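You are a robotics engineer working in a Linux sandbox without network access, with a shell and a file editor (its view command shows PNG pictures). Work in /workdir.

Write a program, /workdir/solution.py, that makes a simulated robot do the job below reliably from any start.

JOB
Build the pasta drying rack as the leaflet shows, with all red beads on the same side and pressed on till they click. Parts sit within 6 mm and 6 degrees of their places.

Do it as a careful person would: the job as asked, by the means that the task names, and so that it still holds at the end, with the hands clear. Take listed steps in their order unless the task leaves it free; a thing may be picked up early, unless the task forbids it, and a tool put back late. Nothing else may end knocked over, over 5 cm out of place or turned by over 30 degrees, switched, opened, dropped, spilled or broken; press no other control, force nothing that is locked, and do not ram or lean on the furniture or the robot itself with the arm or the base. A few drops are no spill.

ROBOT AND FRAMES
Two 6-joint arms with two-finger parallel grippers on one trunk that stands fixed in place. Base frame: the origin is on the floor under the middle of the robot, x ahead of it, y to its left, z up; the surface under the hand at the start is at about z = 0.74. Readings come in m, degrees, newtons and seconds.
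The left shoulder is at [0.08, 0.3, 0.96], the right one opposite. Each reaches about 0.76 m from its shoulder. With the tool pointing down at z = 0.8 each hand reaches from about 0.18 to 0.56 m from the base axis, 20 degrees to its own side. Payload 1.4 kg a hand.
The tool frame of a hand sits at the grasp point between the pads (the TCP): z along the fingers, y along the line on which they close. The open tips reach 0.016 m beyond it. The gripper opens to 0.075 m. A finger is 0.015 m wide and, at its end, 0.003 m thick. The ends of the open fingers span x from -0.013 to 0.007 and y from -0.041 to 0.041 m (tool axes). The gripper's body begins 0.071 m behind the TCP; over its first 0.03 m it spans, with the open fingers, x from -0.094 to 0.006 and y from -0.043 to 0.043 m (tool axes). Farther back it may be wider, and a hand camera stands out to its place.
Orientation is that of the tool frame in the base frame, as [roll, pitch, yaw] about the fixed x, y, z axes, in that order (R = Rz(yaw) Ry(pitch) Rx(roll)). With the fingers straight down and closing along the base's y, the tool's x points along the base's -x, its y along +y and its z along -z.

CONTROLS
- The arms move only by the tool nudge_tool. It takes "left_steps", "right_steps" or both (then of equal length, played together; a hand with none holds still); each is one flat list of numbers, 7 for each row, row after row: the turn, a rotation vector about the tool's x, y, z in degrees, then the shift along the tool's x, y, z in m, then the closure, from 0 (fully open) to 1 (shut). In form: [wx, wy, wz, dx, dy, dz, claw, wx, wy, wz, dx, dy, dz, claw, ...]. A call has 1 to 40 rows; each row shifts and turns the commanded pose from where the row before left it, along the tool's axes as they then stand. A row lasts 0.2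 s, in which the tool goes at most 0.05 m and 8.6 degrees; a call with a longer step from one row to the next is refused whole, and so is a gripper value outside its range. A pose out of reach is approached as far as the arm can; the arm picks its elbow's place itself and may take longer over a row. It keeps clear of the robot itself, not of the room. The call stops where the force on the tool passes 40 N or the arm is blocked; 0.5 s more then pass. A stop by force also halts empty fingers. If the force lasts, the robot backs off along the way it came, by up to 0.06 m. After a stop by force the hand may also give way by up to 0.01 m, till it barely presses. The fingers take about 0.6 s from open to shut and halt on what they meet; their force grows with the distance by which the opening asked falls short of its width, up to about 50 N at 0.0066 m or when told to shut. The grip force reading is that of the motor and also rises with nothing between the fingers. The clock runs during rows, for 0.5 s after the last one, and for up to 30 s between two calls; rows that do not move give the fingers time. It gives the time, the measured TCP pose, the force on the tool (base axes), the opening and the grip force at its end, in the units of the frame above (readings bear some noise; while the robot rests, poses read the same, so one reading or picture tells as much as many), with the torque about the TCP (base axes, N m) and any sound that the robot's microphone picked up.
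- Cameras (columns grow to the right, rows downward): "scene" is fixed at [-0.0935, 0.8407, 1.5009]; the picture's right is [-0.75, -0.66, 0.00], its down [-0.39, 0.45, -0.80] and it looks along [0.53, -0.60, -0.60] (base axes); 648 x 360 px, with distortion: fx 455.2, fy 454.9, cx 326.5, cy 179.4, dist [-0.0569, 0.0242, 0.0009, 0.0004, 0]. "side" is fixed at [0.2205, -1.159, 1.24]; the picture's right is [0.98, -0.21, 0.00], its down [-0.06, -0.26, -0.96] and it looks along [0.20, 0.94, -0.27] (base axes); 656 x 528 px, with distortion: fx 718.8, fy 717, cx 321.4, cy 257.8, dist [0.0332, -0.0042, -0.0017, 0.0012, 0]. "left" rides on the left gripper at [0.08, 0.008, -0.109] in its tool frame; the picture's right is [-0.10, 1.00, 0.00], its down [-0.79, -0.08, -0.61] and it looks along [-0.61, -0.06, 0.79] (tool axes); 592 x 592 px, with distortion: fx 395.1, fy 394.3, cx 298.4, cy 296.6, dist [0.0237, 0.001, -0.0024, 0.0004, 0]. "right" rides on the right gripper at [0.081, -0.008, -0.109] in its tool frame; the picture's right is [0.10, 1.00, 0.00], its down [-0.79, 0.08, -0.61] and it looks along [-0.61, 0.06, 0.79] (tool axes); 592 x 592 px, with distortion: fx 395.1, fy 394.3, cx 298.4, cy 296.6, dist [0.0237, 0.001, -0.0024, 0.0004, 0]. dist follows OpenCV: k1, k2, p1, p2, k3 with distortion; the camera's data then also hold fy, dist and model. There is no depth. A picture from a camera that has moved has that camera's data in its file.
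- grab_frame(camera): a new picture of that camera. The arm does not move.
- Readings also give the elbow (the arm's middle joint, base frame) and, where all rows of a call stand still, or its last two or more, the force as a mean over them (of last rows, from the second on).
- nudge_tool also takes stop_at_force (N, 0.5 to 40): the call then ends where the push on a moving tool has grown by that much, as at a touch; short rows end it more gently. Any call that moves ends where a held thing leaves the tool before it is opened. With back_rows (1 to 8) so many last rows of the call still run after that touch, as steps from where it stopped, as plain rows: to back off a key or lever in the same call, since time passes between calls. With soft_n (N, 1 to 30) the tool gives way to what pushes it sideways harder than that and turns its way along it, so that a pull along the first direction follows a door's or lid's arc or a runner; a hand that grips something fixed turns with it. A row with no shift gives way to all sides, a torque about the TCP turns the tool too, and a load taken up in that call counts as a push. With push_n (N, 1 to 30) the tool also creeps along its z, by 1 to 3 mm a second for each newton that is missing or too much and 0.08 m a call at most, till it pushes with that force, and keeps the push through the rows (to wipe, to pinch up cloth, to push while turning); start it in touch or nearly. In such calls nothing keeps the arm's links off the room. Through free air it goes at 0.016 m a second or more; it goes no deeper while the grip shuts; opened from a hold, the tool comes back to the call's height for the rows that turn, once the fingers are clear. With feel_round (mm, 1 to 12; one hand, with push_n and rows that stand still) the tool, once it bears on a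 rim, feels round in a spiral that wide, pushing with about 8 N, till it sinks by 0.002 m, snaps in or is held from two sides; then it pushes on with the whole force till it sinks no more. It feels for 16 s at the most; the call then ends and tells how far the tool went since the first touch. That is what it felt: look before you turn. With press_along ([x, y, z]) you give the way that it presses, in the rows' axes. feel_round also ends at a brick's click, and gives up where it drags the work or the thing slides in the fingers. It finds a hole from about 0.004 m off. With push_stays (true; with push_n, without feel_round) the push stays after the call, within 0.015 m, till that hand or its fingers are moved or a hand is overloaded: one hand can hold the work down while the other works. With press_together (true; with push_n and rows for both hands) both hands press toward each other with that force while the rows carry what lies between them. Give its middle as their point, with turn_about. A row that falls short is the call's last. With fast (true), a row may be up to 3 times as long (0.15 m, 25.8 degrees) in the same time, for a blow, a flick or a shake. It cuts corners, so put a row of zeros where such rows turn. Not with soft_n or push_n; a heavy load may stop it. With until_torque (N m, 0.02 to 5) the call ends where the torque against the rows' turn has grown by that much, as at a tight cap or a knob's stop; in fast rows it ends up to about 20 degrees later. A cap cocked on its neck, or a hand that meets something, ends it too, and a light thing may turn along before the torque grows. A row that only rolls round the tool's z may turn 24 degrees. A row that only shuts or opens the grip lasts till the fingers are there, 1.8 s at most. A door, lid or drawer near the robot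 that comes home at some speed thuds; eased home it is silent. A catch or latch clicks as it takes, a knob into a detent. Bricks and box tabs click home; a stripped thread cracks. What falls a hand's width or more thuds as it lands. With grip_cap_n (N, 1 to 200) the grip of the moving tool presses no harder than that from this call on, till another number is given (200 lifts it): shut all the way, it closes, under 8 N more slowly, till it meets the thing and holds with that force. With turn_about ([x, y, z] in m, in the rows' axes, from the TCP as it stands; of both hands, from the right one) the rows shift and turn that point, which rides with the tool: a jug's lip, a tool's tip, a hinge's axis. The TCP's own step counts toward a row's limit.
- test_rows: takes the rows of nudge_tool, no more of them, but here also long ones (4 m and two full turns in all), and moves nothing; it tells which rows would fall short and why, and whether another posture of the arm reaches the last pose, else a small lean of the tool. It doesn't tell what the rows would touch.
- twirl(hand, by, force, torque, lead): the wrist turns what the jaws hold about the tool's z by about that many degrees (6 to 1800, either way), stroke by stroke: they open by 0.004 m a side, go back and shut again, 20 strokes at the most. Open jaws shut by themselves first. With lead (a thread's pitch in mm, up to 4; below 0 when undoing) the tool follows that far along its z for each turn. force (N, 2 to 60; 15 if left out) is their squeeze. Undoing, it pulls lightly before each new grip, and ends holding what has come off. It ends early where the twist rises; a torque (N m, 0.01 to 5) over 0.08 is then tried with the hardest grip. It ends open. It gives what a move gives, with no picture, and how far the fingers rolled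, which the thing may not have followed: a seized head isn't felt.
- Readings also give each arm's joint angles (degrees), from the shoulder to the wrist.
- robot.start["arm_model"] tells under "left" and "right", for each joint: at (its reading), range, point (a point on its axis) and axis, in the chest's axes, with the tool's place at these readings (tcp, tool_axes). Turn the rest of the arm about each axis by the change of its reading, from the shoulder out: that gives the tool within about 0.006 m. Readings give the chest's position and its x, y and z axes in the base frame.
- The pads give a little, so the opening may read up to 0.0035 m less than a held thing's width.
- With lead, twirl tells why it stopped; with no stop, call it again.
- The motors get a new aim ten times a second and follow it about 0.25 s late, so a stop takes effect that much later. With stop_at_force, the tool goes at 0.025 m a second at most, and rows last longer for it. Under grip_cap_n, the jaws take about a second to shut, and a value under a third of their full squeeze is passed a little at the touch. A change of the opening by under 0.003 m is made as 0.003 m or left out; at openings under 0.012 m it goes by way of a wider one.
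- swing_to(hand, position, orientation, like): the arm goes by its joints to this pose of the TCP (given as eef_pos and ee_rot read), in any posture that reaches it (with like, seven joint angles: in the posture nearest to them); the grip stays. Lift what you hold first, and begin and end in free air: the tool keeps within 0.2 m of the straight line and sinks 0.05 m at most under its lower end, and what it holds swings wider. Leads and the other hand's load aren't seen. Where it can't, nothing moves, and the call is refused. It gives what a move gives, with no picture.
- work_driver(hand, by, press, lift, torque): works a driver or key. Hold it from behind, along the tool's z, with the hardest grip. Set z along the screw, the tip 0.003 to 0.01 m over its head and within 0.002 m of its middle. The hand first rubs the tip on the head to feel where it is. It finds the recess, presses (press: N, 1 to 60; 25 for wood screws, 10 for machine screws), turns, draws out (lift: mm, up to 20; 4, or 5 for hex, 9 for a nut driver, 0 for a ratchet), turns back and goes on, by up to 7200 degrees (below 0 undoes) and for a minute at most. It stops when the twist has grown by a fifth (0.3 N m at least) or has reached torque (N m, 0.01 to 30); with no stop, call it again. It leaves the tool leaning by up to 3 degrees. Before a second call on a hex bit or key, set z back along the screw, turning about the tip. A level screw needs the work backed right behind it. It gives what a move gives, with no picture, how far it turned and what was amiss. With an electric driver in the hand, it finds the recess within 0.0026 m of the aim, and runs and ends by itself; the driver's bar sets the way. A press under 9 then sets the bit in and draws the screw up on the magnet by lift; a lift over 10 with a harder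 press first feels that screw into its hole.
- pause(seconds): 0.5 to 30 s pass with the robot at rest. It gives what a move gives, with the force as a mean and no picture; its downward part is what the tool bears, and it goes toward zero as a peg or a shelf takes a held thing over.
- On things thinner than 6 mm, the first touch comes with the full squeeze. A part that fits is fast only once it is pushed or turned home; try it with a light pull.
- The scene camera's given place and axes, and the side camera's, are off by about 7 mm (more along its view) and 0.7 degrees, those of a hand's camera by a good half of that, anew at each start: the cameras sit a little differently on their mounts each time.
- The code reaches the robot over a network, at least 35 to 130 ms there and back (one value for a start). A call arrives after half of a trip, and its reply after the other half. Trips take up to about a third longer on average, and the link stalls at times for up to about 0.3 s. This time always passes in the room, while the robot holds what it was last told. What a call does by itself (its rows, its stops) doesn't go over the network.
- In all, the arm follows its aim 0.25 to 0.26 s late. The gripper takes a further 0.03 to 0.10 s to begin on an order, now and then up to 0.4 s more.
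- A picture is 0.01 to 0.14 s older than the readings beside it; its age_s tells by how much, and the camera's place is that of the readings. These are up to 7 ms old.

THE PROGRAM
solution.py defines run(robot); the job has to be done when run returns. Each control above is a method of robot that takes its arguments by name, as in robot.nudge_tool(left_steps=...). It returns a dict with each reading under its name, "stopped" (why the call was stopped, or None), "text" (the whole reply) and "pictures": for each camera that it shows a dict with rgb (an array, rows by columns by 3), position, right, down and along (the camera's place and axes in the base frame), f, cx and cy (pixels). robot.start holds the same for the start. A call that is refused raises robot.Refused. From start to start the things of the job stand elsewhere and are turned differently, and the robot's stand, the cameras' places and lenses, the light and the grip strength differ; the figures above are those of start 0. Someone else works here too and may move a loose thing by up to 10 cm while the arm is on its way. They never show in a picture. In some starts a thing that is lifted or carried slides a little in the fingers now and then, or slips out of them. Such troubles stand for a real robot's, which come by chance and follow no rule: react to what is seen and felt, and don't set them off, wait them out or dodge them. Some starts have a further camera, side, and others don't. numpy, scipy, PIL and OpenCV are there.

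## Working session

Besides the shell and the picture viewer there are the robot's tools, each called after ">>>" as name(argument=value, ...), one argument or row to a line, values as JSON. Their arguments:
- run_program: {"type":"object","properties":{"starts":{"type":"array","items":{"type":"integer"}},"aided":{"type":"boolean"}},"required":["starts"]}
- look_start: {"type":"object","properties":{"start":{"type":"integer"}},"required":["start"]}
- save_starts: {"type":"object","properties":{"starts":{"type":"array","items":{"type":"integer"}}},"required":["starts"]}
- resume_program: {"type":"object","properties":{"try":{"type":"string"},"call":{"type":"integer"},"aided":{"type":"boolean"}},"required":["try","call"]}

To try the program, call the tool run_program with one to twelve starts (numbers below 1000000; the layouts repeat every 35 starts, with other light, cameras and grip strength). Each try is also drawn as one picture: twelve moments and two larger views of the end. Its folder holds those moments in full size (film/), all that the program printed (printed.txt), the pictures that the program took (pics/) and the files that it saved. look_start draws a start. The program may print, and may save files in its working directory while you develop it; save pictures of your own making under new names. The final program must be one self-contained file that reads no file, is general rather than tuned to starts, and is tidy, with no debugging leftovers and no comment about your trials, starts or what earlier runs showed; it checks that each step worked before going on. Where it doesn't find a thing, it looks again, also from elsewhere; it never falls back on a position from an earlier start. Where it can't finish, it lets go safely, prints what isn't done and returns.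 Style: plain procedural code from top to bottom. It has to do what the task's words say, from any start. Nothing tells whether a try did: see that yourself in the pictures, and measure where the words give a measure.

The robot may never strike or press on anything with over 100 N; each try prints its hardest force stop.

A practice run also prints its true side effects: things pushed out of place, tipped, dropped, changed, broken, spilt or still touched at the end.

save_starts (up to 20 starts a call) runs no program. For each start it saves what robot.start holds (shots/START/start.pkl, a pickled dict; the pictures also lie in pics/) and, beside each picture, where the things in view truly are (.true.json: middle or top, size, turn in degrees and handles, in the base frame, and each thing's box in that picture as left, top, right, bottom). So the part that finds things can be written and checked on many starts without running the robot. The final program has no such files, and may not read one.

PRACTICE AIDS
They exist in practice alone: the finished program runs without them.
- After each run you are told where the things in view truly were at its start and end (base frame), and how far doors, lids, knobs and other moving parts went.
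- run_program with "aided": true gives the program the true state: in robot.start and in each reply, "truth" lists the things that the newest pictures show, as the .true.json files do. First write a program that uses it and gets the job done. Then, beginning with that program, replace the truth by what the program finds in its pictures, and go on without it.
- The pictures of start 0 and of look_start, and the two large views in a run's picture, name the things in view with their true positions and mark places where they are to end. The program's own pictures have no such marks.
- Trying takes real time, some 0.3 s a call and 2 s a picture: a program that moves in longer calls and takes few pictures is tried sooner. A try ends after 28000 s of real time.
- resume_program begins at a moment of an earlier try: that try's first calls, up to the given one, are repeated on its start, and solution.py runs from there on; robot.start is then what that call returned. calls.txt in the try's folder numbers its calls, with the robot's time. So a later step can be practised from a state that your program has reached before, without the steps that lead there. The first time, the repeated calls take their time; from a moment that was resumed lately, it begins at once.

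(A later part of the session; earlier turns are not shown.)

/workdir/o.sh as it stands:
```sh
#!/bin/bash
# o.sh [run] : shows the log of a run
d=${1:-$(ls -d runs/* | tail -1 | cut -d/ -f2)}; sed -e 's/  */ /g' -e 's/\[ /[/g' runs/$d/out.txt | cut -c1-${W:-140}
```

>>> run_program(
  starts=[7,0,10,44,3,43,49,54,48,63,66,57],
  aided=true,
)

```text
start 7: the program ran to its end; ended at 963 s after 395 calls; force stops 0; side effects: tallarin rod is still touched; picture: runs/034_start7/film.png
truly, at the start (base frame, m): pasta rack foot middle [0.602, 0.061, 0.766], turned -176.0 degrees; flour tray middle [0.524, 0.589, 0.749], turned -14.0 degrees; rack upright middle [0.57, 0.392, 0.867], turned -72.0 degrees; rack upright middle [0.59, 0.331, 0.867], turned -72.0 degrees; drying rod middle [0.531, -0.117, 0.763], turned -112.0 degrees; drying rod middle [0.516, -0.154, 0.763], turned -112.0 degrees; drying rod middle [0.5, -0.191, 0.763], turned -112.0 degrees; drying rod middle [0.485, -0.228, 0.763], turned -112.0 degrees; drying rod middle [0.47, -0.265, 0.763], turned -112.0 degrees; drying rod middle [0.455, -0.302, 0.763], turned -112.0 degrees; end bead middle [0.378, 0.304, 0.757], turned -177.0 degrees; end bead middle [0.382, 0.251, 0.757], turned -177.0 degrees; end bead middle [0.386, 0.197, 0.757], turned -177.0 degrees; end bead middle [0.389, 0.143, 0.757], turned -177.0 degrees; end bead middle [0.393, 0.089, 0.757], turned -177.0 degrees; end bead middle [0.398, 0.035, 0.757], turned 4.0 degrees
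truly, at the end (base frame, m): pasta rack foot middle [0.608, 0.094, 0.766], turned -97.0 degrees; flour tray middle [0.61, 0.094, 0.767], turned -97.0 degrees; rack upright middle [0.621, 0.198, 0.873], turned -97.0 degrees; rack upright middle [0.596, -0.007, 0.873], turned -97.0 degrees; drying rod middle [0.688, -0.155, 0.974], turned -10.0 degrees; drying rod middle [0.516, -0.154, 0.763], turned -112.0 degrees; drying rod middle [0.501, -0.191, 0.763], turned -112.0 degrees; drying rod middle [0.485, -0.228, 0.763], turned -112.0 degrees; drying rod middle [0.47, -0.265, 0.763], turned -112.0 degrees; drying rod middle [0.455, -0.302, 0.763], turned -112.0 degrees; end bead middle [0.378, 0.304, 0.757], turned -177.0 degrees; end bead middle [0.382, 0.251, 0.757], turned -177.0 degrees; end bead middle [0.386, 0.197, 0.757], turned -177.0 degrees; end bead middle [0.389, 0.143, 0.757], turned -177.0 degrees; end bead middle [0.393, 0.089, 0.757], turned -177.0 degrees; end bead middle [0.398, 0.035, 0.757], turned 4.0 degrees

start 0: the program ran to its end; ended at 1937 s after 903 calls; force stops 0; side effects: tallarin rod is still touched; tallarin bead is still touched; picture: runs/034_start0/film.png
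truly, at the start (base frame, m): pasta rack foot middle [0.599, 0.105, 0.766], turned -130.0 degrees; flour tray middle [0.583, 0.586, 0.749], turned 146.0 degrees; rack upright middle [0.574, 0.376, 0.867], turned -98.0 degrees; rack upright middle [0.565, 0.313, 0.867], turned -98.0 degrees; drying rod middle [0.467, -0.11, 0.763], turned -99.0 degrees; drying rod middle [0.461, -0.15, 0.763], turned -99.0 degrees; drying rod middle [0.455, -0.189, 0.763], turned -99.0 degrees; drying rod middle [0.449, -0.229, 0.763], turned -99.0 degrees; drying rod middle [0.443, -0.268, 0.763], turned -99.0 degrees; drying rod middle [0.437, -0.308, 0.763], turned -99.0 degrees; end bead middle [0.408, 0.251, 0.757], turned 174.0 degrees; end bead middle [0.402, 0.197, 0.757], turned 174.0 degrees; end bead middle [0.396, 0.143, 0.757], turned 174.0 degrees; end bead middle [0.391, 0.09, 0.757], turned 174.0 degrees; end bead middle [0.385, 0.036, 0.757], turned 174.0 degrees; end bead middle [0.381, -0.018, 0.757], turned -6.0 degrees
truly, at the end (base frame, m): pasta rack foot middle [0.591, 0.075, 0.766], turned -97.0 degrees; flour tray middle [0.591, 0.078, 0.767], turned 83.0 degrees; rack upright middle [0.577, -0.027, 0.873], turned -97.0 degrees; rack upright middle [0.606, 0.181, 0.873], turned -97.0 degrees; drying rod middle [0.691, 0.061, 0.972], turned -9.0 degrees; drying rod middle [0.651, 0.067, 0.972], turned -9.0 degrees; drying rod middle [0.611, 0.067, 0.972], turned -8.0 degrees; drying rod middle [0.572, 0.076, 0.973], turned -9.0 degrees; drying rod middle [0.532, 0.082, 0.973], turned -9.0 degrees; drying rod middle [0.493, 0.087, 0.973], turned -9.0 degrees; end bead middle [0.407, 0.251, 0.757], turned 174.0 degrees; end bead middle [0.71, 0.188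, 0.971], turned 171.0 degrees; end bead middle [0.671, 0.195, 0.971], turned 174.0 degrees; end bead middle [0.391, 0.09, 0.757], turned 174.0 degrees; end bead middle [0.385, 0.036, 0.757], turned 174.0 degrees; end bead middle [0.381, -0.018, 0.757], turned -5.0 degrees

start 10: the program ran to its end; ended at 1933 s after 889 calls; force stops 0; side effects: none; picture: runs/034_start10/film.png
truly, at the start (base frame, m): pasta rack foot middle [0.505, 0.139, 0.766], turned -81.0 degrees; flour tray middle [0.609, 0.61, 0.749], turned -92.0 degrees; rack upright middle [0.536, 0.419, 0.867], turned -94.0 degrees; rack upright middle [0.53, 0.353, 0.867], turned -94.0 degrees; drying rod middle [0.537, -0.1, 0.763], turned -92.0 degrees; drying rod middle [0.536, -0.14, 0.763], turned -92.0 degrees; drying rod middle [0.535, -0.18, 0.763], turned -92.0 degrees; drying rod middle [0.534, -0.22, 0.763], turned -92.0 degrees; drying rod middle [0.532, -0.26, 0.763], turned -92.0 degrees; drying rod middle [0.531, -0.3, 0.763], turned -92.0 degrees; end bead middle [0.33, 0.294, 0.757], turned -180.0 degrees; end bead middle [0.331, 0.24, 0.757], turned -180.0 degrees; end bead middle [0.332, 0.186, 0.757], turned -180.0 degrees; end bead middle [0.332, 0.132, 0.757], turned -180.0 degrees; end bead middle [0.333, 0.078, 0.757], turned -180.0 degrees; end bead middle [0.335, 0.024, 0.757], turned 1.0 degrees
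truly, at the end (base frame, m): pasta rack foot middle [0.545, 0.124, 0.766], turned -89.0 degrees; flour tray middle [0.543, 0.127, 0.767], turned 91.0 degrees; rack upright middle [0.546, 0.021, 0.873], turned -89.0 degrees; rack upright middle [0.543, 0.229, 0.873], turned -89.0 degrees; drying rod middle [0.645, 0.122, 0.972], turned 1.0 degrees; drying rod middle [0.604, 0.124, 0.972], turned 1.0 degrees; drying rod middle [0.565, 0.124, 0.972], turned 1.0 degrees; drying rod middle [0.525, 0.119, 0.972], turned 1.0 degrees; drying rod middle [0.485, 0.123, 0.972], turned 1.0 degrees; drying rod middle [0.445, 0.122, 0.972], turned 1.0 degrees; end bead middle [0.563, 0.252, 0.972], turned -179.0 degrees; end bead middle [0.644, 0.251, 0.972], turned -180.0 degrees; end bead middle [0.603, 0.253, 0.972], turned -179.0 degrees; end bead middle [0.484, 0.252, 0.972], turned -180.0 degrees; end bead middle [0.443, 0.25, 0.972], turned -179.0 degrees; end bead middle [0.523, 0.248, 0.972], turned -179.0 degrees

start 44: the program ran to its end; ended at 1988 s after 942 calls; force stops 0; side effects: none; picture: runs/034_start44/film.png
truly, at the start (base frame, m): pasta rack foot middle [0.506, 0.1, 0.766], turned -106.0 degrees; flour tray middle [0.482, 0.593, 0.749], turned 41.0 degrees; rack upright middle [0.457, 0.375, 0.867], turned -68.0 degrees; rack upright middle [0.481, 0.316, 0.867], turned -68.0 degrees; drying rod middle [0.354, -0.095, 0.763], turned -88.0 degrees; drying rod middle [0.355, -0.135, 0.763], turned -88.0 degrees; drying rod middle [0.356, -0.175, 0.763], turned -88.0 degrees; drying rod middle [0.358, -0.215, 0.763], turned -88.0 degrees; drying rod middle [0.359, -0.255, 0.763], turned -88.0 degrees; drying rod middle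 [0.36, -0.295, 0.763], turned -88.0 degrees; end bead middle [0.261, 0.277, 0.757], turned -178.0 degrees; end bead middle [0.263, 0.223, 0.757], turned -178.0 degrees; end bead middle [0.265, 0.169, 0.757], turned -178.0 degrees; end bead middle [0.268, 0.115, 0.757], turned -178.0 degrees; end bead middle [0.27, 0.061, 0.757], turned -178.0 degrees; end bead middle [0.274, 0.007, 0.757], turned 3.0 degrees
truly, at the end (base frame, m): pasta rack foot middle [0.522, 0.092, 0.766], turned -94.0 degrees; flour tray middle [0.522, 0.094, 0.767], turned -94.0 degrees; rack upright middle [0.53, 0.196, 0.873], turned -93.0 degrees; rack upright middle [0.515, -0.012, 0.873], turned -94.0 degrees; drying rod middle [0.423, 0.095, 0.972], turned -4.0 degrees; drying rod middle [0.622, 0.082, 0.972], turned -4.0 degrees; drying rod middle [0.583, 0.085, 0.972], turned -4.0 degrees; drying rod middle [0.543, 0.086, 0.972], turned -4.0 degrees; drying rod middle [0.503, 0.087, 0.972], turned -4.0 degrees; drying rod middle [0.463, 0.093, 0.972], turned -4.0 degrees; end bead middle [0.472, 0.221, 0.972], turned 176.0 degrees; end bead middle [0.592, 0.214, 0.972], turned 176.0 degrees; end bead middle [0.632, 0.21, 0.972], turned 176.0 degrees; end bead middle [0.551, 0.214, 0.972], turned 176.0 degrees; end bead middle [0.512, 0.215, 0.972], turned 176.0 degrees; end bead middle [0.432, 0.223, 0.972], turned 176.0 degrees

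start 3: the program ran to its end; ended at 1901 s after 984 calls; force stops 0; side effects: none; picture: runs/034_start3/film.png
truly, at the start (base frame, m): pasta rack foot middle [0.563, 0.044, 0.766], turned -96.0 degrees; flour tray middle [0.511, 0.496, 0.749], turned 32.0 degrees; rack upright middle [0.565, 0.327, 0.867], turned -60.0 degrees; rack upright middle [0.597, 0.272, 0.867], turned -60.0 degrees; drying rod middle [0.498, -0.193, 0.763], turned -91.0 degrees; drying rod middle [0.497, -0.233, 0.763], turned -91.0 degrees; drying rod middle [0.496, -0.273, 0.763], turned -91.0 degrees; drying rod middle [0.495, -0.313, 0.763], turned -91.0 degrees; drying rod middle [0.495, -0.353, 0.763], turned -91.0 degrees; drying rod middle [0.494, -0.393, 0.763], turned -91.0 degrees; end bead middle [0.412, 0.268, 0.757], turned 172.0 degrees; end bead middle [0.405, 0.214, 0.757], turned 172.0 degrees; end bead middle [0.398, 0.161, 0.757], turned 172.0 degrees; end bead middle [0.391, 0.107, 0.757], turned 172.0 degrees; end bead middle [0.384, 0.054, 0.757], turned 172.0 degrees; end bead middle [0.378, 0.0, 0.757], turned -7.0 degrees
truly, at the end (base frame, m): pasta rack foot middle [0.572, 0.042, 0.766], turned -95.0 degrees; flour tray middle [0.572, 0.045, 0.767], turned -95.0 degrees; rack upright middle [0.562, -0.062, 0.873], turned -95.0 degrees; rack upright middle [0.582, 0.145, 0.873], turned -95.0 degrees; drying rod middle [0.671, 0.03, 0.972], turned -6.0 degrees; drying rod middle [0.631, 0.03, 0.972], turned -6.0 degrees; drying rod middle [0.592, 0.035, 0.972], turned -6.0 degrees; drying rod middle [0.551, 0.039, 0.972], turned -6.0 degrees; drying rod middle [0.511, 0.041, 0.972], turned -5.0 degrees; drying rod middle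 [0.471, 0.046, 0.972], turned -6.0 degrees; end bead middle [0.604, 0.163, 0.972], turned 174.0 degrees; end bead middle [0.644, 0.158, 0.972], turned 174.0 degrees; end bead middle [0.684, 0.157, 0.972], turned 174.0 degrees; end bead middle [0.564, 0.167, 0.972], turned 174.0 degrees; end bead middle [0.483, 0.174, 0.972], turned 175.0 degrees; end bead middle [0.523, 0.169, 0.972], turned 175.0 degrees

start 43: the program ran to its end; ended at 2122 s after 899 calls; force stops 0; side effects: tallarin bead is still touched; picture: runs/034_start43/film.png
truly, at the start (base frame, m): pasta rack foot middle [0.666, 0.017, 0.766], turned -81.0 degrees; flour tray middle [0.555, 0.446, 0.749], turned -178.0 degrees; rack upright middle [0.635, 0.293, 0.867], turned -84.0 degrees; rack upright middle [0.642, 0.229, 0.867], turned -84.0 degrees; drying rod middle [0.534, -0.212, 0.763], turned -78.0 degrees; drying rod middle [0.543, -0.251, 0.763], turned -78.0 degrees; drying rod middle [0.552, -0.29, 0.763], turned -78.0 degrees; drying rod middle [0.56, -0.329, 0.763], turned -78.0 degrees; drying rod middle [0.569, -0.368, 0.763], turned -78.0 degrees; drying rod middle [0.577, -0.408, 0.763], turned -78.0 degrees; end bead middle [0.464, 0.155, 0.757], turned -172.0 degrees; end bead middle [0.472, 0.101, 0.757], turned -172.0 degrees; end bead middle [0.48, 0.048, 0.757], turned -172.0 degrees; end bead middle [0.488, -0.005, 0.757], turned -172.0 degrees; end bead middle [0.496, -0.059, 0.757], turned -172.0 degrees; end bead middle [0.505, -0.112, 0.757], turned 9.0 degrees
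truly, at the end (base frame, m): pasta rack foot middle [0.672, 0.035, 0.766], turned -80.0 degrees; flour tray middle [0.67, 0.034, 0.767], turned 100.0 degrees; rack upright middle [0.653, 0.137, 0.873], turned -80.0 degrees; rack upright middle [0.692, -0.069, 0.873], turned -80.0 degrees; drying rod middle [0.771, 0.05, 0.972], turned -170.0 degrees; drying rod middle [0.693, 0.033, 0.972], turned -169.0 degrees; drying rod middle [0.653, 0.028, 0.972], turned 10.0 degrees; drying rod middle [0.732, 0.043, 0.972], turned -169.0 degrees; drying rod middle [0.614, 0.02, 0.972], turned -169.0 degrees; drying rod middle [0.575, 0.011, 0.972], turned 10.0 degrees; end bead middle [0.75, 0.202, 0.97], turned -175.0 degrees; end bead middle [0.471, 0.101, 0.757], turned -172.0 degrees; end bead middle [0.479, 0.048, 0.757], turned -172.0 degrees; end bead middle [0.487, -0.005, 0.757], turned -172.0 degrees; end bead middle [0.495, -0.059, 0.757], turned -172.0 degrees; end bead middle [0.505, -0.112, 0.757], turned 9.0 degrees

start 49: the program ran to its end; ended at 1694 s after 844 calls; force stops 0; side effects: tallarin rod is still touched; tallarin rod is still touched; tallarin bead is still touched; picture: runs/034_start49/film.png
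truly, at the start (base frame, m): pasta rack foot middle [0.588, -0.001, 0.766], turned -85.0 degrees; flour tray middle [0.51, 0.439, 0.749], turned 106.0 degrees; rack upright middle [0.617, 0.28, 0.867], turned -110.0 degrees; rack upright middle [0.595, 0.22, 0.867], turned -110.0 degrees; drying rod middle [0.502, -0.196, 0.763], turned -102.0 degrees; drying rod middle [0.494, -0.235, 0.763], turned -102.0 degrees; drying rod middle [0.485, -0.274, 0.763], turned -102.0 degrees; drying rod middle [0.477, -0.313, 0.763], turned -102.0 degrees; drying rod middle [0.469, -0.353, 0.763], turned -102.0 degrees; drying rod middle [0.461, -0.392, 0.763], turned -102.0 degrees; end bead middle [0.425, 0.244, 0.757], turned 171.0 degrees; end bead middle [0.417, 0.19, 0.757], turned 171.0 degrees; end bead middle [0.41, 0.137, 0.757], turned 171.0 degrees; end bead middle [0.402, 0.083, 0.757], turned 171.0 degrees; end bead middle [0.395, 0.03, 0.757], turned 171.0 degrees; end bead middle [0.388, -0.024, 0.757], turned -8.0 degrees
truly, at the end (base frame, m): pasta rack foot middle [0.588, 0.006, 0.766], turned -97.0 degrees; flour tray middle [0.587, 0.008, 0.767], turned 83.0 degrees; rack upright middle [0.574, -0.097, 0.873], turned -97.0 degrees; rack upright middle [0.602, 0.111, 0.873], turned -97.0 degrees; drying rod middle [0.686, -0.008, 0.972], turned -8.0 degrees; drying rod middle [0.647, -0.009, 0.972], turned -8.0 degrees; drying rod middle [0.608, 0.002, 0.972], turned -8.0 degrees; drying rod middle [0.568, 0.004, 0.972], turned -8.0 degrees; drying rod middle [0.528, 0.01, 0.972], turned -8.0 degrees; drying rod middle [0.489, 0.017, 0.972], turned -8.0 degrees; end bead middle [0.425, 0.244, 0.757], turned 171.0 degrees; end bead middle [0.417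, 0.19, 0.757], turned 171.0 degrees; end bead middle [0.705, 0.121, 0.972], turned 173.0 degrees; end bead middle [0.402, 0.083, 0.757], turned 171.0 degrees; end bead middle [0.395, 0.03, 0.757], turned 171.0 degrees; end bead middle [0.388, -0.024, 0.757], turned -8.0 degrees

start 54: the program ran to its end; ended at 1872 s after 839 calls; force stops 0; side effects: tallarin bead is still touched; picture: runs/034_start54/film.png
truly, at the start (base frame, m): pasta rack foot middle [0.587, -0.001, 0.766], turned 173.0 degrees; flour tray middle [0.521, 0.509, 0.749], turned 87.0 degrees; rack upright middle [0.573, 0.36, 0.867], turned -89.0 degrees; rack upright middle [0.574, 0.296, 0.867], turned -89.0 degrees; drying rod middle [0.573, -0.199, 0.763], turned -79.0 degrees; drying rod middle [0.58, -0.239, 0.763], turned -79.0 degrees; drying rod middle [0.587, -0.278, 0.763], turned -79.0 degrees; drying rod middle [0.595, -0.317, 0.763], turned -79.0 degrees; drying rod middle [0.602, -0.357, 0.763], turned -79.0 degrees; drying rod middle [0.61, -0.396, 0.763], turned -79.0 degrees; end bead middle [0.37, 0.202, 0.757], turned 176.0 degrees; end bead middle [0.367, 0.148, 0.757], turned 176.0 degrees; end bead middle [0.364, 0.094, 0.757], turned 176.0 degrees; end bead middle [0.361, 0.041, 0.757], turned 176.0 degrees; end bead middle [0.358, -0.013, 0.757], turned 176.0 degrees; end bead middle [0.357, -0.067, 0.757], turned -3.0 degrees
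truly, at the end (base frame, m): pasta rack foot middle [0.593, 0.031, 0.766], turned -96.0 degrees; flour tray middle [0.592, 0.034, 0.767], turned 84.0 degrees; rack upright middle [0.581, -0.069, 0.873], turned -96.0 degrees; rack upright middle [0.604, 0.137, 0.873], turned -96.0 degrees; drying rod middle [0.69, 0.025, 0.975], turned -7.0 degrees; drying rod middle [0.649, 0.019, 0.974], turned -7.0 degrees; drying rod middle [0.61, 0.031, 0.973], turned -7.0 degrees; drying rod middle [0.571, 0.037, 0.972], turned -7.0 degrees; drying rod middle [0.53, 0.034, 0.972], turned -7.0 degrees; drying rod middle [0.492, 0.043, 0.971], turned -7.0 degrees; end bead middle [0.37, 0.202, 0.757], turned 176.0 degrees; end bead middle [0.706, 0.153, 0.975], turned 173.0 degrees; end bead middle [0.364, 0.094, 0.757], turned 176.0 degrees; end bead middle [0.361, 0.041, 0.757], turned 176.0 degrees; end bead middle [0.358, -0.013, 0.758], turned 176.0 degrees; end bead middle [0.357, -0.067, 0.757], turned -3.0 degrees

start 48: the program ran to its end; ended at 851 s after 334 calls; force stops 0; side effects: none; picture: runs/034_start48/film.png
truly, at the start (base frame, m): pasta rack foot middle [0.606, 0.101, 0.766], turned -179.0 degrees; flour tray middle [0.636, 0.557, 0.749], turned 2.0 degrees; rack upright middle [0.566, 0.39, 0.867], turned -65.0 degrees; rack upright middle [0.592, 0.332, 0.867], turned -65.0 degrees; drying rod middle [0.539, -0.144, 0.763], turned -92.0 degrees; drying rod middle [0.538, -0.184, 0.763], turned -92.0 degrees; drying rod middle [0.536, -0.224, 0.763], turned -92.0 degrees; drying rod middle [0.535, -0.264, 0.763], turned -92.0 degrees; drying rod middle [0.534, -0.303, 0.763], turned -92.0 degrees; drying rod middle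 [0.532, -0.343, 0.763], turned -92.0 degrees; end bead middle [0.392, 0.337, 0.757], turned -178.0 degrees; end bead middle [0.394, 0.283, 0.757], turned -178.0 degrees; end bead middle [0.396, 0.229, 0.757], turned -178.0 degrees; end bead middle [0.399, 0.175, 0.757], turned -178.0 degrees; end bead middle [0.401, 0.121, 0.757], turned -178.0 degrees; end bead middle [0.404, 0.067, 0.757], turned 3.0 degrees
truly, at the end (base frame, m): pasta rack foot middle [0.598, 0.07, 0.766], turned -98.0 degrees; flour tray middle [0.597, 0.07, 0.767], turned -98.0 degrees; rack upright middle [0.612, 0.173, 0.873], turned -97.0 degrees; rack upright middle [0.587, -0.038, 0.873], turned -98.0 degrees; drying rod middle [0.684, -0.09, 0.966], turned -10.0 degrees; drying rod middle [0.538, -0.183, 0.763], turned -92.0 degrees; drying rod middle [0.536, -0.223, 0.763], turned -92.0 degrees; drying rod middle [0.535, -0.263, 0.763], turned -92.0 degrees; drying rod middle [0.534, -0.303, 0.763], turned -92.0 degrees; drying rod middle [0.532, -0.343, 0.763], turned -92.0 degrees; end bead middle [0.392, 0.337, 0.757], turned -178.0 degrees; end bead middle [0.394, 0.283, 0.757], turned -178.0 degrees; end bead middle [0.396, 0.229, 0.757], turned -178.0 degrees; end bead middle [0.399, 0.175, 0.757], turned -178.0 degrees; end bead middle [0.401, 0.121, 0.757], turned -178.0 degrees; end bead middle [0.404, 0.067, 0.757], turned 3.0 degrees

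start 63: the program ran to its end; ended at 468 s after 203 calls; force stops 0; side effects: none; picture: runs/034_start63/film.png
truly, at the start (base frame, m): pasta rack foot middle [0.526, 0.094, 0.766], turned 110.0 degrees; flour tray middle [0.428, 0.504, 0.749], turned -158.0 degrees; rack upright middle [0.529, 0.363, 0.867], turned -92.0 degrees; rack upright middle [0.527, 0.3, 0.867], turned -92.0 degrees; drying rod middle [0.418, -0.123, 0.763], turned -80.0 degrees; drying rod middle [0.425, -0.162, 0.763], turned -80.0 degrees; drying rod middle [0.433, -0.201, 0.763], turned -80.0 degrees; drying rod middle [0.44, -0.241, 0.763], turned -80.0 degrees; drying rod middle [0.447, -0.28, 0.763], turned -80.0 degrees; drying rod middle [0.454, -0.319, 0.763], turned -80.0 degrees; end bead middle [0.354, 0.319, 0.757], turned 172.0 degrees; end bead middle [0.347, 0.265, 0.757], turned 172.0 degrees; end bead middle [0.339, 0.212, 0.757], turned 172.0 degrees; end bead middle [0.332, 0.158, 0.757], turned 172.0 degrees; end bead middle [0.324, 0.105, 0.757], turned 172.0 degrees; end bead middle [0.318, 0.051, 0.757], turned -7.0 degrees
truly, at the end (base frame, m): pasta rack foot middle [0.54, 0.105, 0.766], turned 91.0 degrees; flour tray middle [0.412, 0.405, 0.756], turned -154.0 degrees; rack upright middle [0.542, 0.0, 0.873], turned -89.0 degrees; rack upright middle [0.538, 0.21, 0.873], turned -89.0 degrees; drying rod middle [0.418, -0.123, 0.763], turned -80.0 degrees; drying rod middle [0.425, -0.162, 0.763], turned -80.0 degrees; drying rod middle [0.433, -0.201, 0.763], turned -80.0 degrees; drying rod middle [0.44, -0.241, 0.763], turned -80.0 degrees; drying rod middle [0.447, -0.28, 0.763], turned -80.0 degrees; drying rod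 middle [0.454, -0.319, 0.763], turned -80.0 degrees; end bead middle [0.355, 0.315, 0.757], turned -10.0 degrees; end bead middle [0.346, 0.265, 0.757], turned 172.0 degrees; end bead middle [0.339, 0.212, 0.757], turned 172.0 degrees; end bead middle [0.332, 0.158, 0.757], turned 172.0 degrees; end bead middle [0.324, 0.105, 0.757], turned 172.0 degrees; end bead middle [0.318, 0.051, 0.757], turned -7.0 degrees

start 66: the program ran to its end; ended at 1808 s after 841 calls; force stops 0; side effects: tallarin bead is still touched; tallarin rod is still touched; picture: runs/034_start66/film.png
truly, at the start (base frame, m): pasta rack foot middle [0.628, -0.017, 0.766], turned -96.0 degrees; flour tray middle [0.728, 0.496, 0.749], turned 70.0 degrees; rack upright middle [0.628, 0.274, 0.867], turned -77.0 degrees; rack upright middle [0.642, 0.211, 0.867], turned -77.0 degrees; drying rod middle [0.566, -0.249, 0.763], turned -81.0 degrees; drying rod middle [0.572, -0.289, 0.763], turned -81.0 degrees; drying rod middle [0.579, -0.328, 0.763], turned -81.0 degrees; drying rod middle [0.585, -0.368, 0.763], turned -81.0 degrees; drying rod middle [0.591, -0.407, 0.763], turned -81.0 degrees; drying rod middle [0.597, -0.447, 0.763], turned -81.0 degrees; end bead middle [0.475, 0.134, 0.757], turned 178.0 degrees; end bead middle [0.473, 0.08, 0.757], turned 178.0 degrees; end bead middle [0.472, 0.026, 0.757], turned 178.0 degrees; end bead middle [0.471, -0.028, 0.757], turned 178.0 degrees; end bead middle [0.47, -0.082, 0.757], turned 178.0 degrees; end bead middle [0.47, -0.136, 0.757], turned -1.0 degrees
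truly, at the end (base frame, m): pasta rack foot middle [0.636, -0.018, 0.766], turned -92.0 degrees; flour tray middle [0.635, -0.016, 0.767], turned -92.0 degrees; rack upright middle [0.64, 0.086, 0.873], turned -93.0 degrees; rack upright middle [0.633, -0.123, 0.873], turned -92.0 degrees; drying rod middle [0.696, -0.031, 0.972], turned -2.0 degrees; drying rod middle [0.735, -0.031, 0.973], turned 179.0 degrees; drying rod middle [0.656, -0.024, 0.972], turned -2.0 degrees; drying rod middle [0.616, -0.022, 0.972], turned -2.0 degrees; drying rod middle [0.576, -0.019, 0.972], turned -2.0 degrees; drying rod middle [0.536, -0.02, 0.972], turned -2.0 degrees; end bead middle [0.739, 0.099, 0.974], turned 176.0 degrees; end bead middle [0.473, 0.08, 0.757], turned 178.0 degrees; end bead middle [0.472, 0.026, 0.757], turned 178.0 degrees; end bead middle [0.471, -0.028, 0.757], turned 178.0 degrees; end bead middle [0.47, -0.082, 0.757], turned 178.0 degrees; end bead middle [0.47, -0.136, 0.757], turned -1.0 degrees

start 57: the program ran to its end; ended at 2265 s after 1008 calls; force stops 0; side effects: none; picture: runs/034_start57/film.png
truly, at the start (base frame, m): pasta rack foot middle [0.525, 0.003, 0.766], turned -96.0 degrees; flour tray middle [0.517, 0.459, 0.749], turned 45.0 degrees; rack upright middle [0.575, 0.274, 0.867], turned -91.0 degrees; rack upright middle [0.574, 0.21, 0.867], turned -91.0 degrees; drying rod middle [0.409, -0.217, 0.763], turned -69.0 degrees; drying rod middle [0.424, -0.254, 0.763], turned -69.0 degrees; drying rod middle [0.438, -0.292, 0.763], turned -69.0 degrees; drying rod middle [0.453, -0.329, 0.763], turned -69.0 degrees; drying rod middle [0.467, -0.366, 0.763], turned -69.0 degrees; drying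 rod middle [0.481, -0.404, 0.763], turned -69.0 degrees; end bead middle [0.362, 0.165, 0.757], turned 179.0 degrees; end bead middle [0.361, 0.111, 0.757], turned 179.0 degrees; end bead middle [0.36, 0.057, 0.757], turned 179.0 degrees; end bead middle [0.359, 0.003, 0.757], turned 179.0 degrees; end bead middle [0.358, -0.051, 0.757], turned 179.0 degrees; end bead middle [0.358, -0.105, 0.757], turned -1.0 degrees
truly, at the end (base frame, m): pasta rack foot middle [0.548, 0.002, 0.766], turned -91.0 degrees; flour tray middle [0.548, 0.004, 0.767], turned -91.0 degrees; rack upright middle [0.549, 0.107, 0.873], turned -91.0 degrees; rack upright middle [0.546, -0.103, 0.873], turned -91.0 degrees; drying rod middle [0.447, 0.0, 0.972], turned -1.0 degrees; drying rod middle [0.487, -0.002, 0.972], turned -1.0 degrees; drying rod middle [0.528, -0.002, 0.972], turned -1.0 degrees; drying rod middle [0.568, -0.004, 0.972], turned -1.0 degrees; drying rod middle [0.607, -0.004, 0.972], turned -1.0 degrees; drying rod middle [0.647, -0.004, 0.972], turned -1.0 degrees; end bead middle [0.65, 0.125, 0.972], turned 179.0 degrees; end bead middle [0.61, 0.124, 0.972], turned 179.0 degrees; end bead middle [0.489, 0.126, 0.972], turned 0.0 degrees; end bead middle [0.53, 0.126, 0.972], turned 179.0 degrees; end bead middle [0.57, 0.125, 0.972], turned 179.0 degrees; end bead middle [0.449, 0.128, 0.972], turned 179.0 degrees
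```

```bash
cd /workdir; for s in 7 0 10 44 3 43 49 54 48 63 66 57; do echo "=== $s $(./o.sh 034_start$s | tail -1)"; ./o.sh 034_start$s | grep -E "TROUBLE|FAILED|Error|DROPPED" | cut -c1-105 | tail -8; done
```

```text
=== 7 395 CK end t=962 cpu=377
219 TROUBLE the rod 5 is not seen where it should be
230 TROUBLE the rod 5 is not seen where it should be
300 TROUBLE the rod 5 does not go in
395 TROUBLE the rod 5 does not go in
395 FAILED the rod 5 does not go in ['attempt', 'fit_rod', 'start_rod', 'enter']
=== 0 903 CK end t=1937 cpu=390
119 TROUBLE the tray is not seen where it should be
154 TROUBLE the tray is off the middle
402 TROUBLE the rod 3 is not seen where it should be
776 TROUBLE the bead 2 does not click
818 TROUBLE the bead 2 does not click
861 TROUBLE the bead 2 does not click
903 TROUBLE the bead 2 does not click
903 FAILED the bead 2 does not click ['attempt', 'fit_bead']
=== 10 889 CK end t=1933 cpu=365
265 TROUBLE the rod 4 is not seen where it should be
298 TROUBLE the rod 4 is not seen where it should be
=== 44 942 CK end t=1988 cpu=366
171 TROUBLE the left camera has no view of the rod 4
=== 3 984 CK end t=1901 cpu=291
595 TROUBLE the bead 2 does not click
634 TROUBLE the bead 2 does not click
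673 TROUBLE the bead 2 does not click
=== 43 899 CK end t=2122 cpu=589
510 TROUBLE the rod 4 does not go in
634 TROUBLE the rod 3 is not seen where it should be
651 TROUBLE the rod 3 is not seen where it should be
893 TROUBLE the arm was stopped: stopped in row 2 (left hand): the arm was blocked; the commanded pose is
897 TROUBLE no arm can do it from there
898 TROUBLE no arm can do it from there
899 TROUBLE no arm can do it from there
899 FAILED no arm can do it from there ['attempt', 'fit_bead', 'head_grip', 'choose']
=== 49 844 CK end t=1694 cpu=325
484 TROUBLE the rod 2 does not go in
729 TROUBLE the bead 2 does not click
769 TROUBLE the bead 2 does not click
807 TROUBLE the bead 2 does not click
844 TROUBLE the bead 2 does not click
844 FAILED the bead 2 does not click ['attempt', 'fit_bead']
=== 54 839 CK end t=1872 cpu=370
158 TROUBLE the tray is off the middle
739 TROUBLE the arm was stopped: stopped in row 2 (left hand): the arm was blocked; the commanded pose is
785 TROUBLE the arm was stopped: stopped in row 2 (left hand): the arm was blocked; the commanded pose is
833 TROUBLE the arm was stopped: stopped in row 2 (left hand): the arm was blocked; the commanded pose is
839 TROUBLE a place is out of reach
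839 FAILED a place is out of reach ['attempt', 'fit_bead', 'approach', 'slide']
=== 48 334 CK end t=850 cpu=287
236 TROUBLE the rod 5 is not seen where it should be
245 TROUBLE the rod 5 is not seen where it should be
328 TROUBLE a place is out of reach
334 TROUBLE the rod 5 is not seen where it should be
334 FAILED the rod 5 is not seen where it should be ['attempt', 'fit_rod', 'finish_rod', 'retake_rod', 'g
=== 63 203 CK end t=468 cpu=71
162 TROUBLE the arm was stopped: stopped in row 11 (left hand): the held thing left the tool; the command
162 DROPPED tray [0.39 0.45 0.87]
203 FAILED the tray was dropped ['attempt', 'recover']
=== 66 841 CK end t=1808 cpu=433
298 TROUBLE the rod 5 is not seen where it should be
477 TROUBLE the upright 1 is not seen where it should be
536 TROUBLE the rod 3 is not seen where it should be
724 TROUBLE the arm was stopped: stopped in row 2 (left hand): the arm was blocked; the commanded pose is
766 TROUBLE the arm was stopped: stopped in row 2 (left hand): the arm was blocked; the commanded pose is
803 TROUBLE the arm was stopped: stopped in row 2 (left hand): the arm was blocked; the commanded pose is
841 TROUBLE the arm was stopped: stopped in row 2 (left hand): the arm was blocked; the commanded pose is
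841 FAILED the arm was stopped: stopped in row 2 (left hand): the arm was blocked; the commanded pose is 
=== 57 1008 CK end t=2265 cpu=544
182 TROUBLE the rod 0 is not seen where it should be
480 TROUBLE the rod 4 is not seen where it should be
488 TROUBLE the rod 4 is not seen where it should be
595 TROUBLE the upright 1 is not seen where it should be
603 TROUBLE the rod 5 is not seen where it should be
```

```bash
cd /workdir && ls && wc -l src/*.py && cat build.sh && cat dev.py && cat solution.py
```

```text
__pycache__
build.sh
bundle.py
cal1.py
cal2.py
cal3.py
cal4.py
cal5.py
cal6.py
cal7.py
coll.py
core.py
dev.py
devtools.py
dry.py
e1.py
e2.py
kin.py
kin0.py
mont.py
o.sh
pics
plot.py
refit.py
runs
shares.py
shots
solution.py
src
src_033
start0
sub.py
survey.py
t.py
t10.py
t2.py
t3.py
t4.py
t7.py
t8.py
t9.py
tmp
top.py
v.py
vis0.py
zoom.py
   117 src/a_geometry.py
    95 src/b_arms.py
   195 src/c_belief.py
    76 src/d_shapes.py
    80 src/e_room.py
   223 src/f_vision.py
   144 src/g_motion.py
    56 src/h_travel.py
   195 src/i_finding.py
   140 src/j_looking.py
   178 src/k_handling.py
    78 src/l_foot.py
    68 src/m_uprights.py
   114 src/n_tray.py
   244 src/o_rods.py
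   113 src/p_beads.py
    65 src/q_job.py
  2181 total
#!/bin/bash
cd /workdir; cat src/[a-z]_*.py | sed -e :a -e '/^\n*$/{$d;N;ba' -e '}' > core.py
"""Development harness: logs, checkpoints."""
import os,sys,time,pickle,traceback,shutil
os.environ['OMP_NUM_THREADS']='1'
from devtools import *
cv2.setNumThreads(1)
class Wrap:
    def __init__(s,robot,n): s.r=robot;s.n=n;s.start=robot.start;s.Refused=robot.Refused;s.truth=robot.start.get('truth');s.rows=[]
    def __getattr__(s,k):
        f=getattr(s.r,k)
        def call(**a):
            s.n+=1;r=f(**a)
            if r.get('truth'): s.truth=r['truth']
            s.rows.append((s.n,k,{x:y for x,y in r.items() if x not in('pictures','truth','arm_model')},{h:arms[h]['command'].copy() for h in HANDS}))
            t=[l for l in r['text'].split('\n') if not l.startswith(('time','left_','right_','chest','left joints','right joints')) and l.strip() and k!='grab_frame']
            if t: log('   >>',' | '.join(t)[:300])
            return r
        return call
OUT=None
def log(*a):
    if OUT: print(state['robot'].n if 'robot' in state else '',*a,file=OUT,flush=True)
    else: print(*a)
core.log=log
def belief():
    return snapshot(),{k:v for k,v in state.items() if k not in('robot','reply','cov')}
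def checkpoint(tag=''):
    n=state['robot'].n;pickle.dump(belief(),open('ck_%d.pkl'%n,'wb'));log('CK',tag,'t=%.0f'%state['reply']['time'],'cpu=%.0f'%time.process_time())
core.checkpoint=checkpoint
def load_belief(f):
    b,st=pickle.load(open(f,'rb'));state.update(st);restore(b)
_take=core.take_picture;_follow=core.follow
def take(camera,reply=None):
    p=_take(camera,reply)
    if OUT:
        os.makedirs('looks',exist_ok=True);n=state['robot'].n
        pickle.dump((belief(),camera,cv2.imencode('.png',p['rgb'])[1],state['robot'].truth),open('looks/%d.pkl'%n,'wb'))
    return p
core.take_picture=take
def follow_(pictures,names,watched):
    b={n:frames[n]['pose'] for n in watched}
    seen=_follow(pictures,names,watched)
    if watched and OUT:
        S=[]
        for picture in pictures:
            sh=fit(picture,[m for m in names if lineage(m)[0] in watched],1)[0];S.append({n:(overall(x),sum(c for _,c in x.values())) for n in watched for x in [{m:sh[m] for m in family(n) if m in sh}]})
        log('  look',''.join(p['camera'][0] for p in pictures),' '.join('%s:%s d%.1f/%.1f'%(n.replace(' ',''),','.join('%.2f/%d'%sh[n] for sh in S),length((inverse(b[n])@frames[n]['pose'])[:3,3])/MM,length(twist_of(inverse(b[n])@frames[n]['pose'])[3:])/DEG) for n in watched))
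    return seen
core.follow=follow_
def load_look(run,n):
    (b,st),camera,png,truth=pickle.load(open('/workdir/runs/%s/looks/%d.pkl'%(run,n),'rb'));state.update(st);restore(b)
    p=_take(camera,{'pictures':{camera:{'rgb':cv2.imdecode(png,1)}}});p['truth']=truth;return p
def sync():
    for h in HANDS:
        T=arms[h]['command'];take_readings(state['robot'].swing_to(hand=h,position=T[:3,3].tolist(),orientation=Rotation.from_matrix(T[:3,:3]).as_euler('xyz',degrees=True).tolist()))
def harness(robot,job,resume=None,do_sync=False):
    global OUT
    OUT=open('out.txt','w');n=int(resume.split('_')[-1][:-4]) if resume else 0
    w=Wrap(robot,n)
    if resume: load_belief('/workdir/runs/'+resume);state.update(robot=w,reply=robot.start);log('replay dq',*[(read_joints(robot.start,h)-arms[h]['q']).round(2) for h in HANDS]);(sync() if do_sync else take_readings(robot.start))
    else: begin(w)
    try: job()
    except Failed as e: log('FAILED',e,[f.name for f in traceback.extract_tb(e.__traceback__)][2:])
    except Exception: log(traceback.format_exc())
    checkpoint('end');pickle.dump(w.rows,open('rows.pkl','wb'))
def truth_now(camera='scene'):
    return state['robot'].grab_frame(camera=camera).get('truth')
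def whole(first=0,last=99):
    for i,s in enumerate(core.steps()):
        if first<=i<=last:
            log('STEP',i,s[0].__name__,*s[1:]);core.attempt(*s);checkpoint('step %d'%i)
import sys
sys.path.insert(0,'/workdir')
from dev import *
def run(robot): harness(robot,whole)
```

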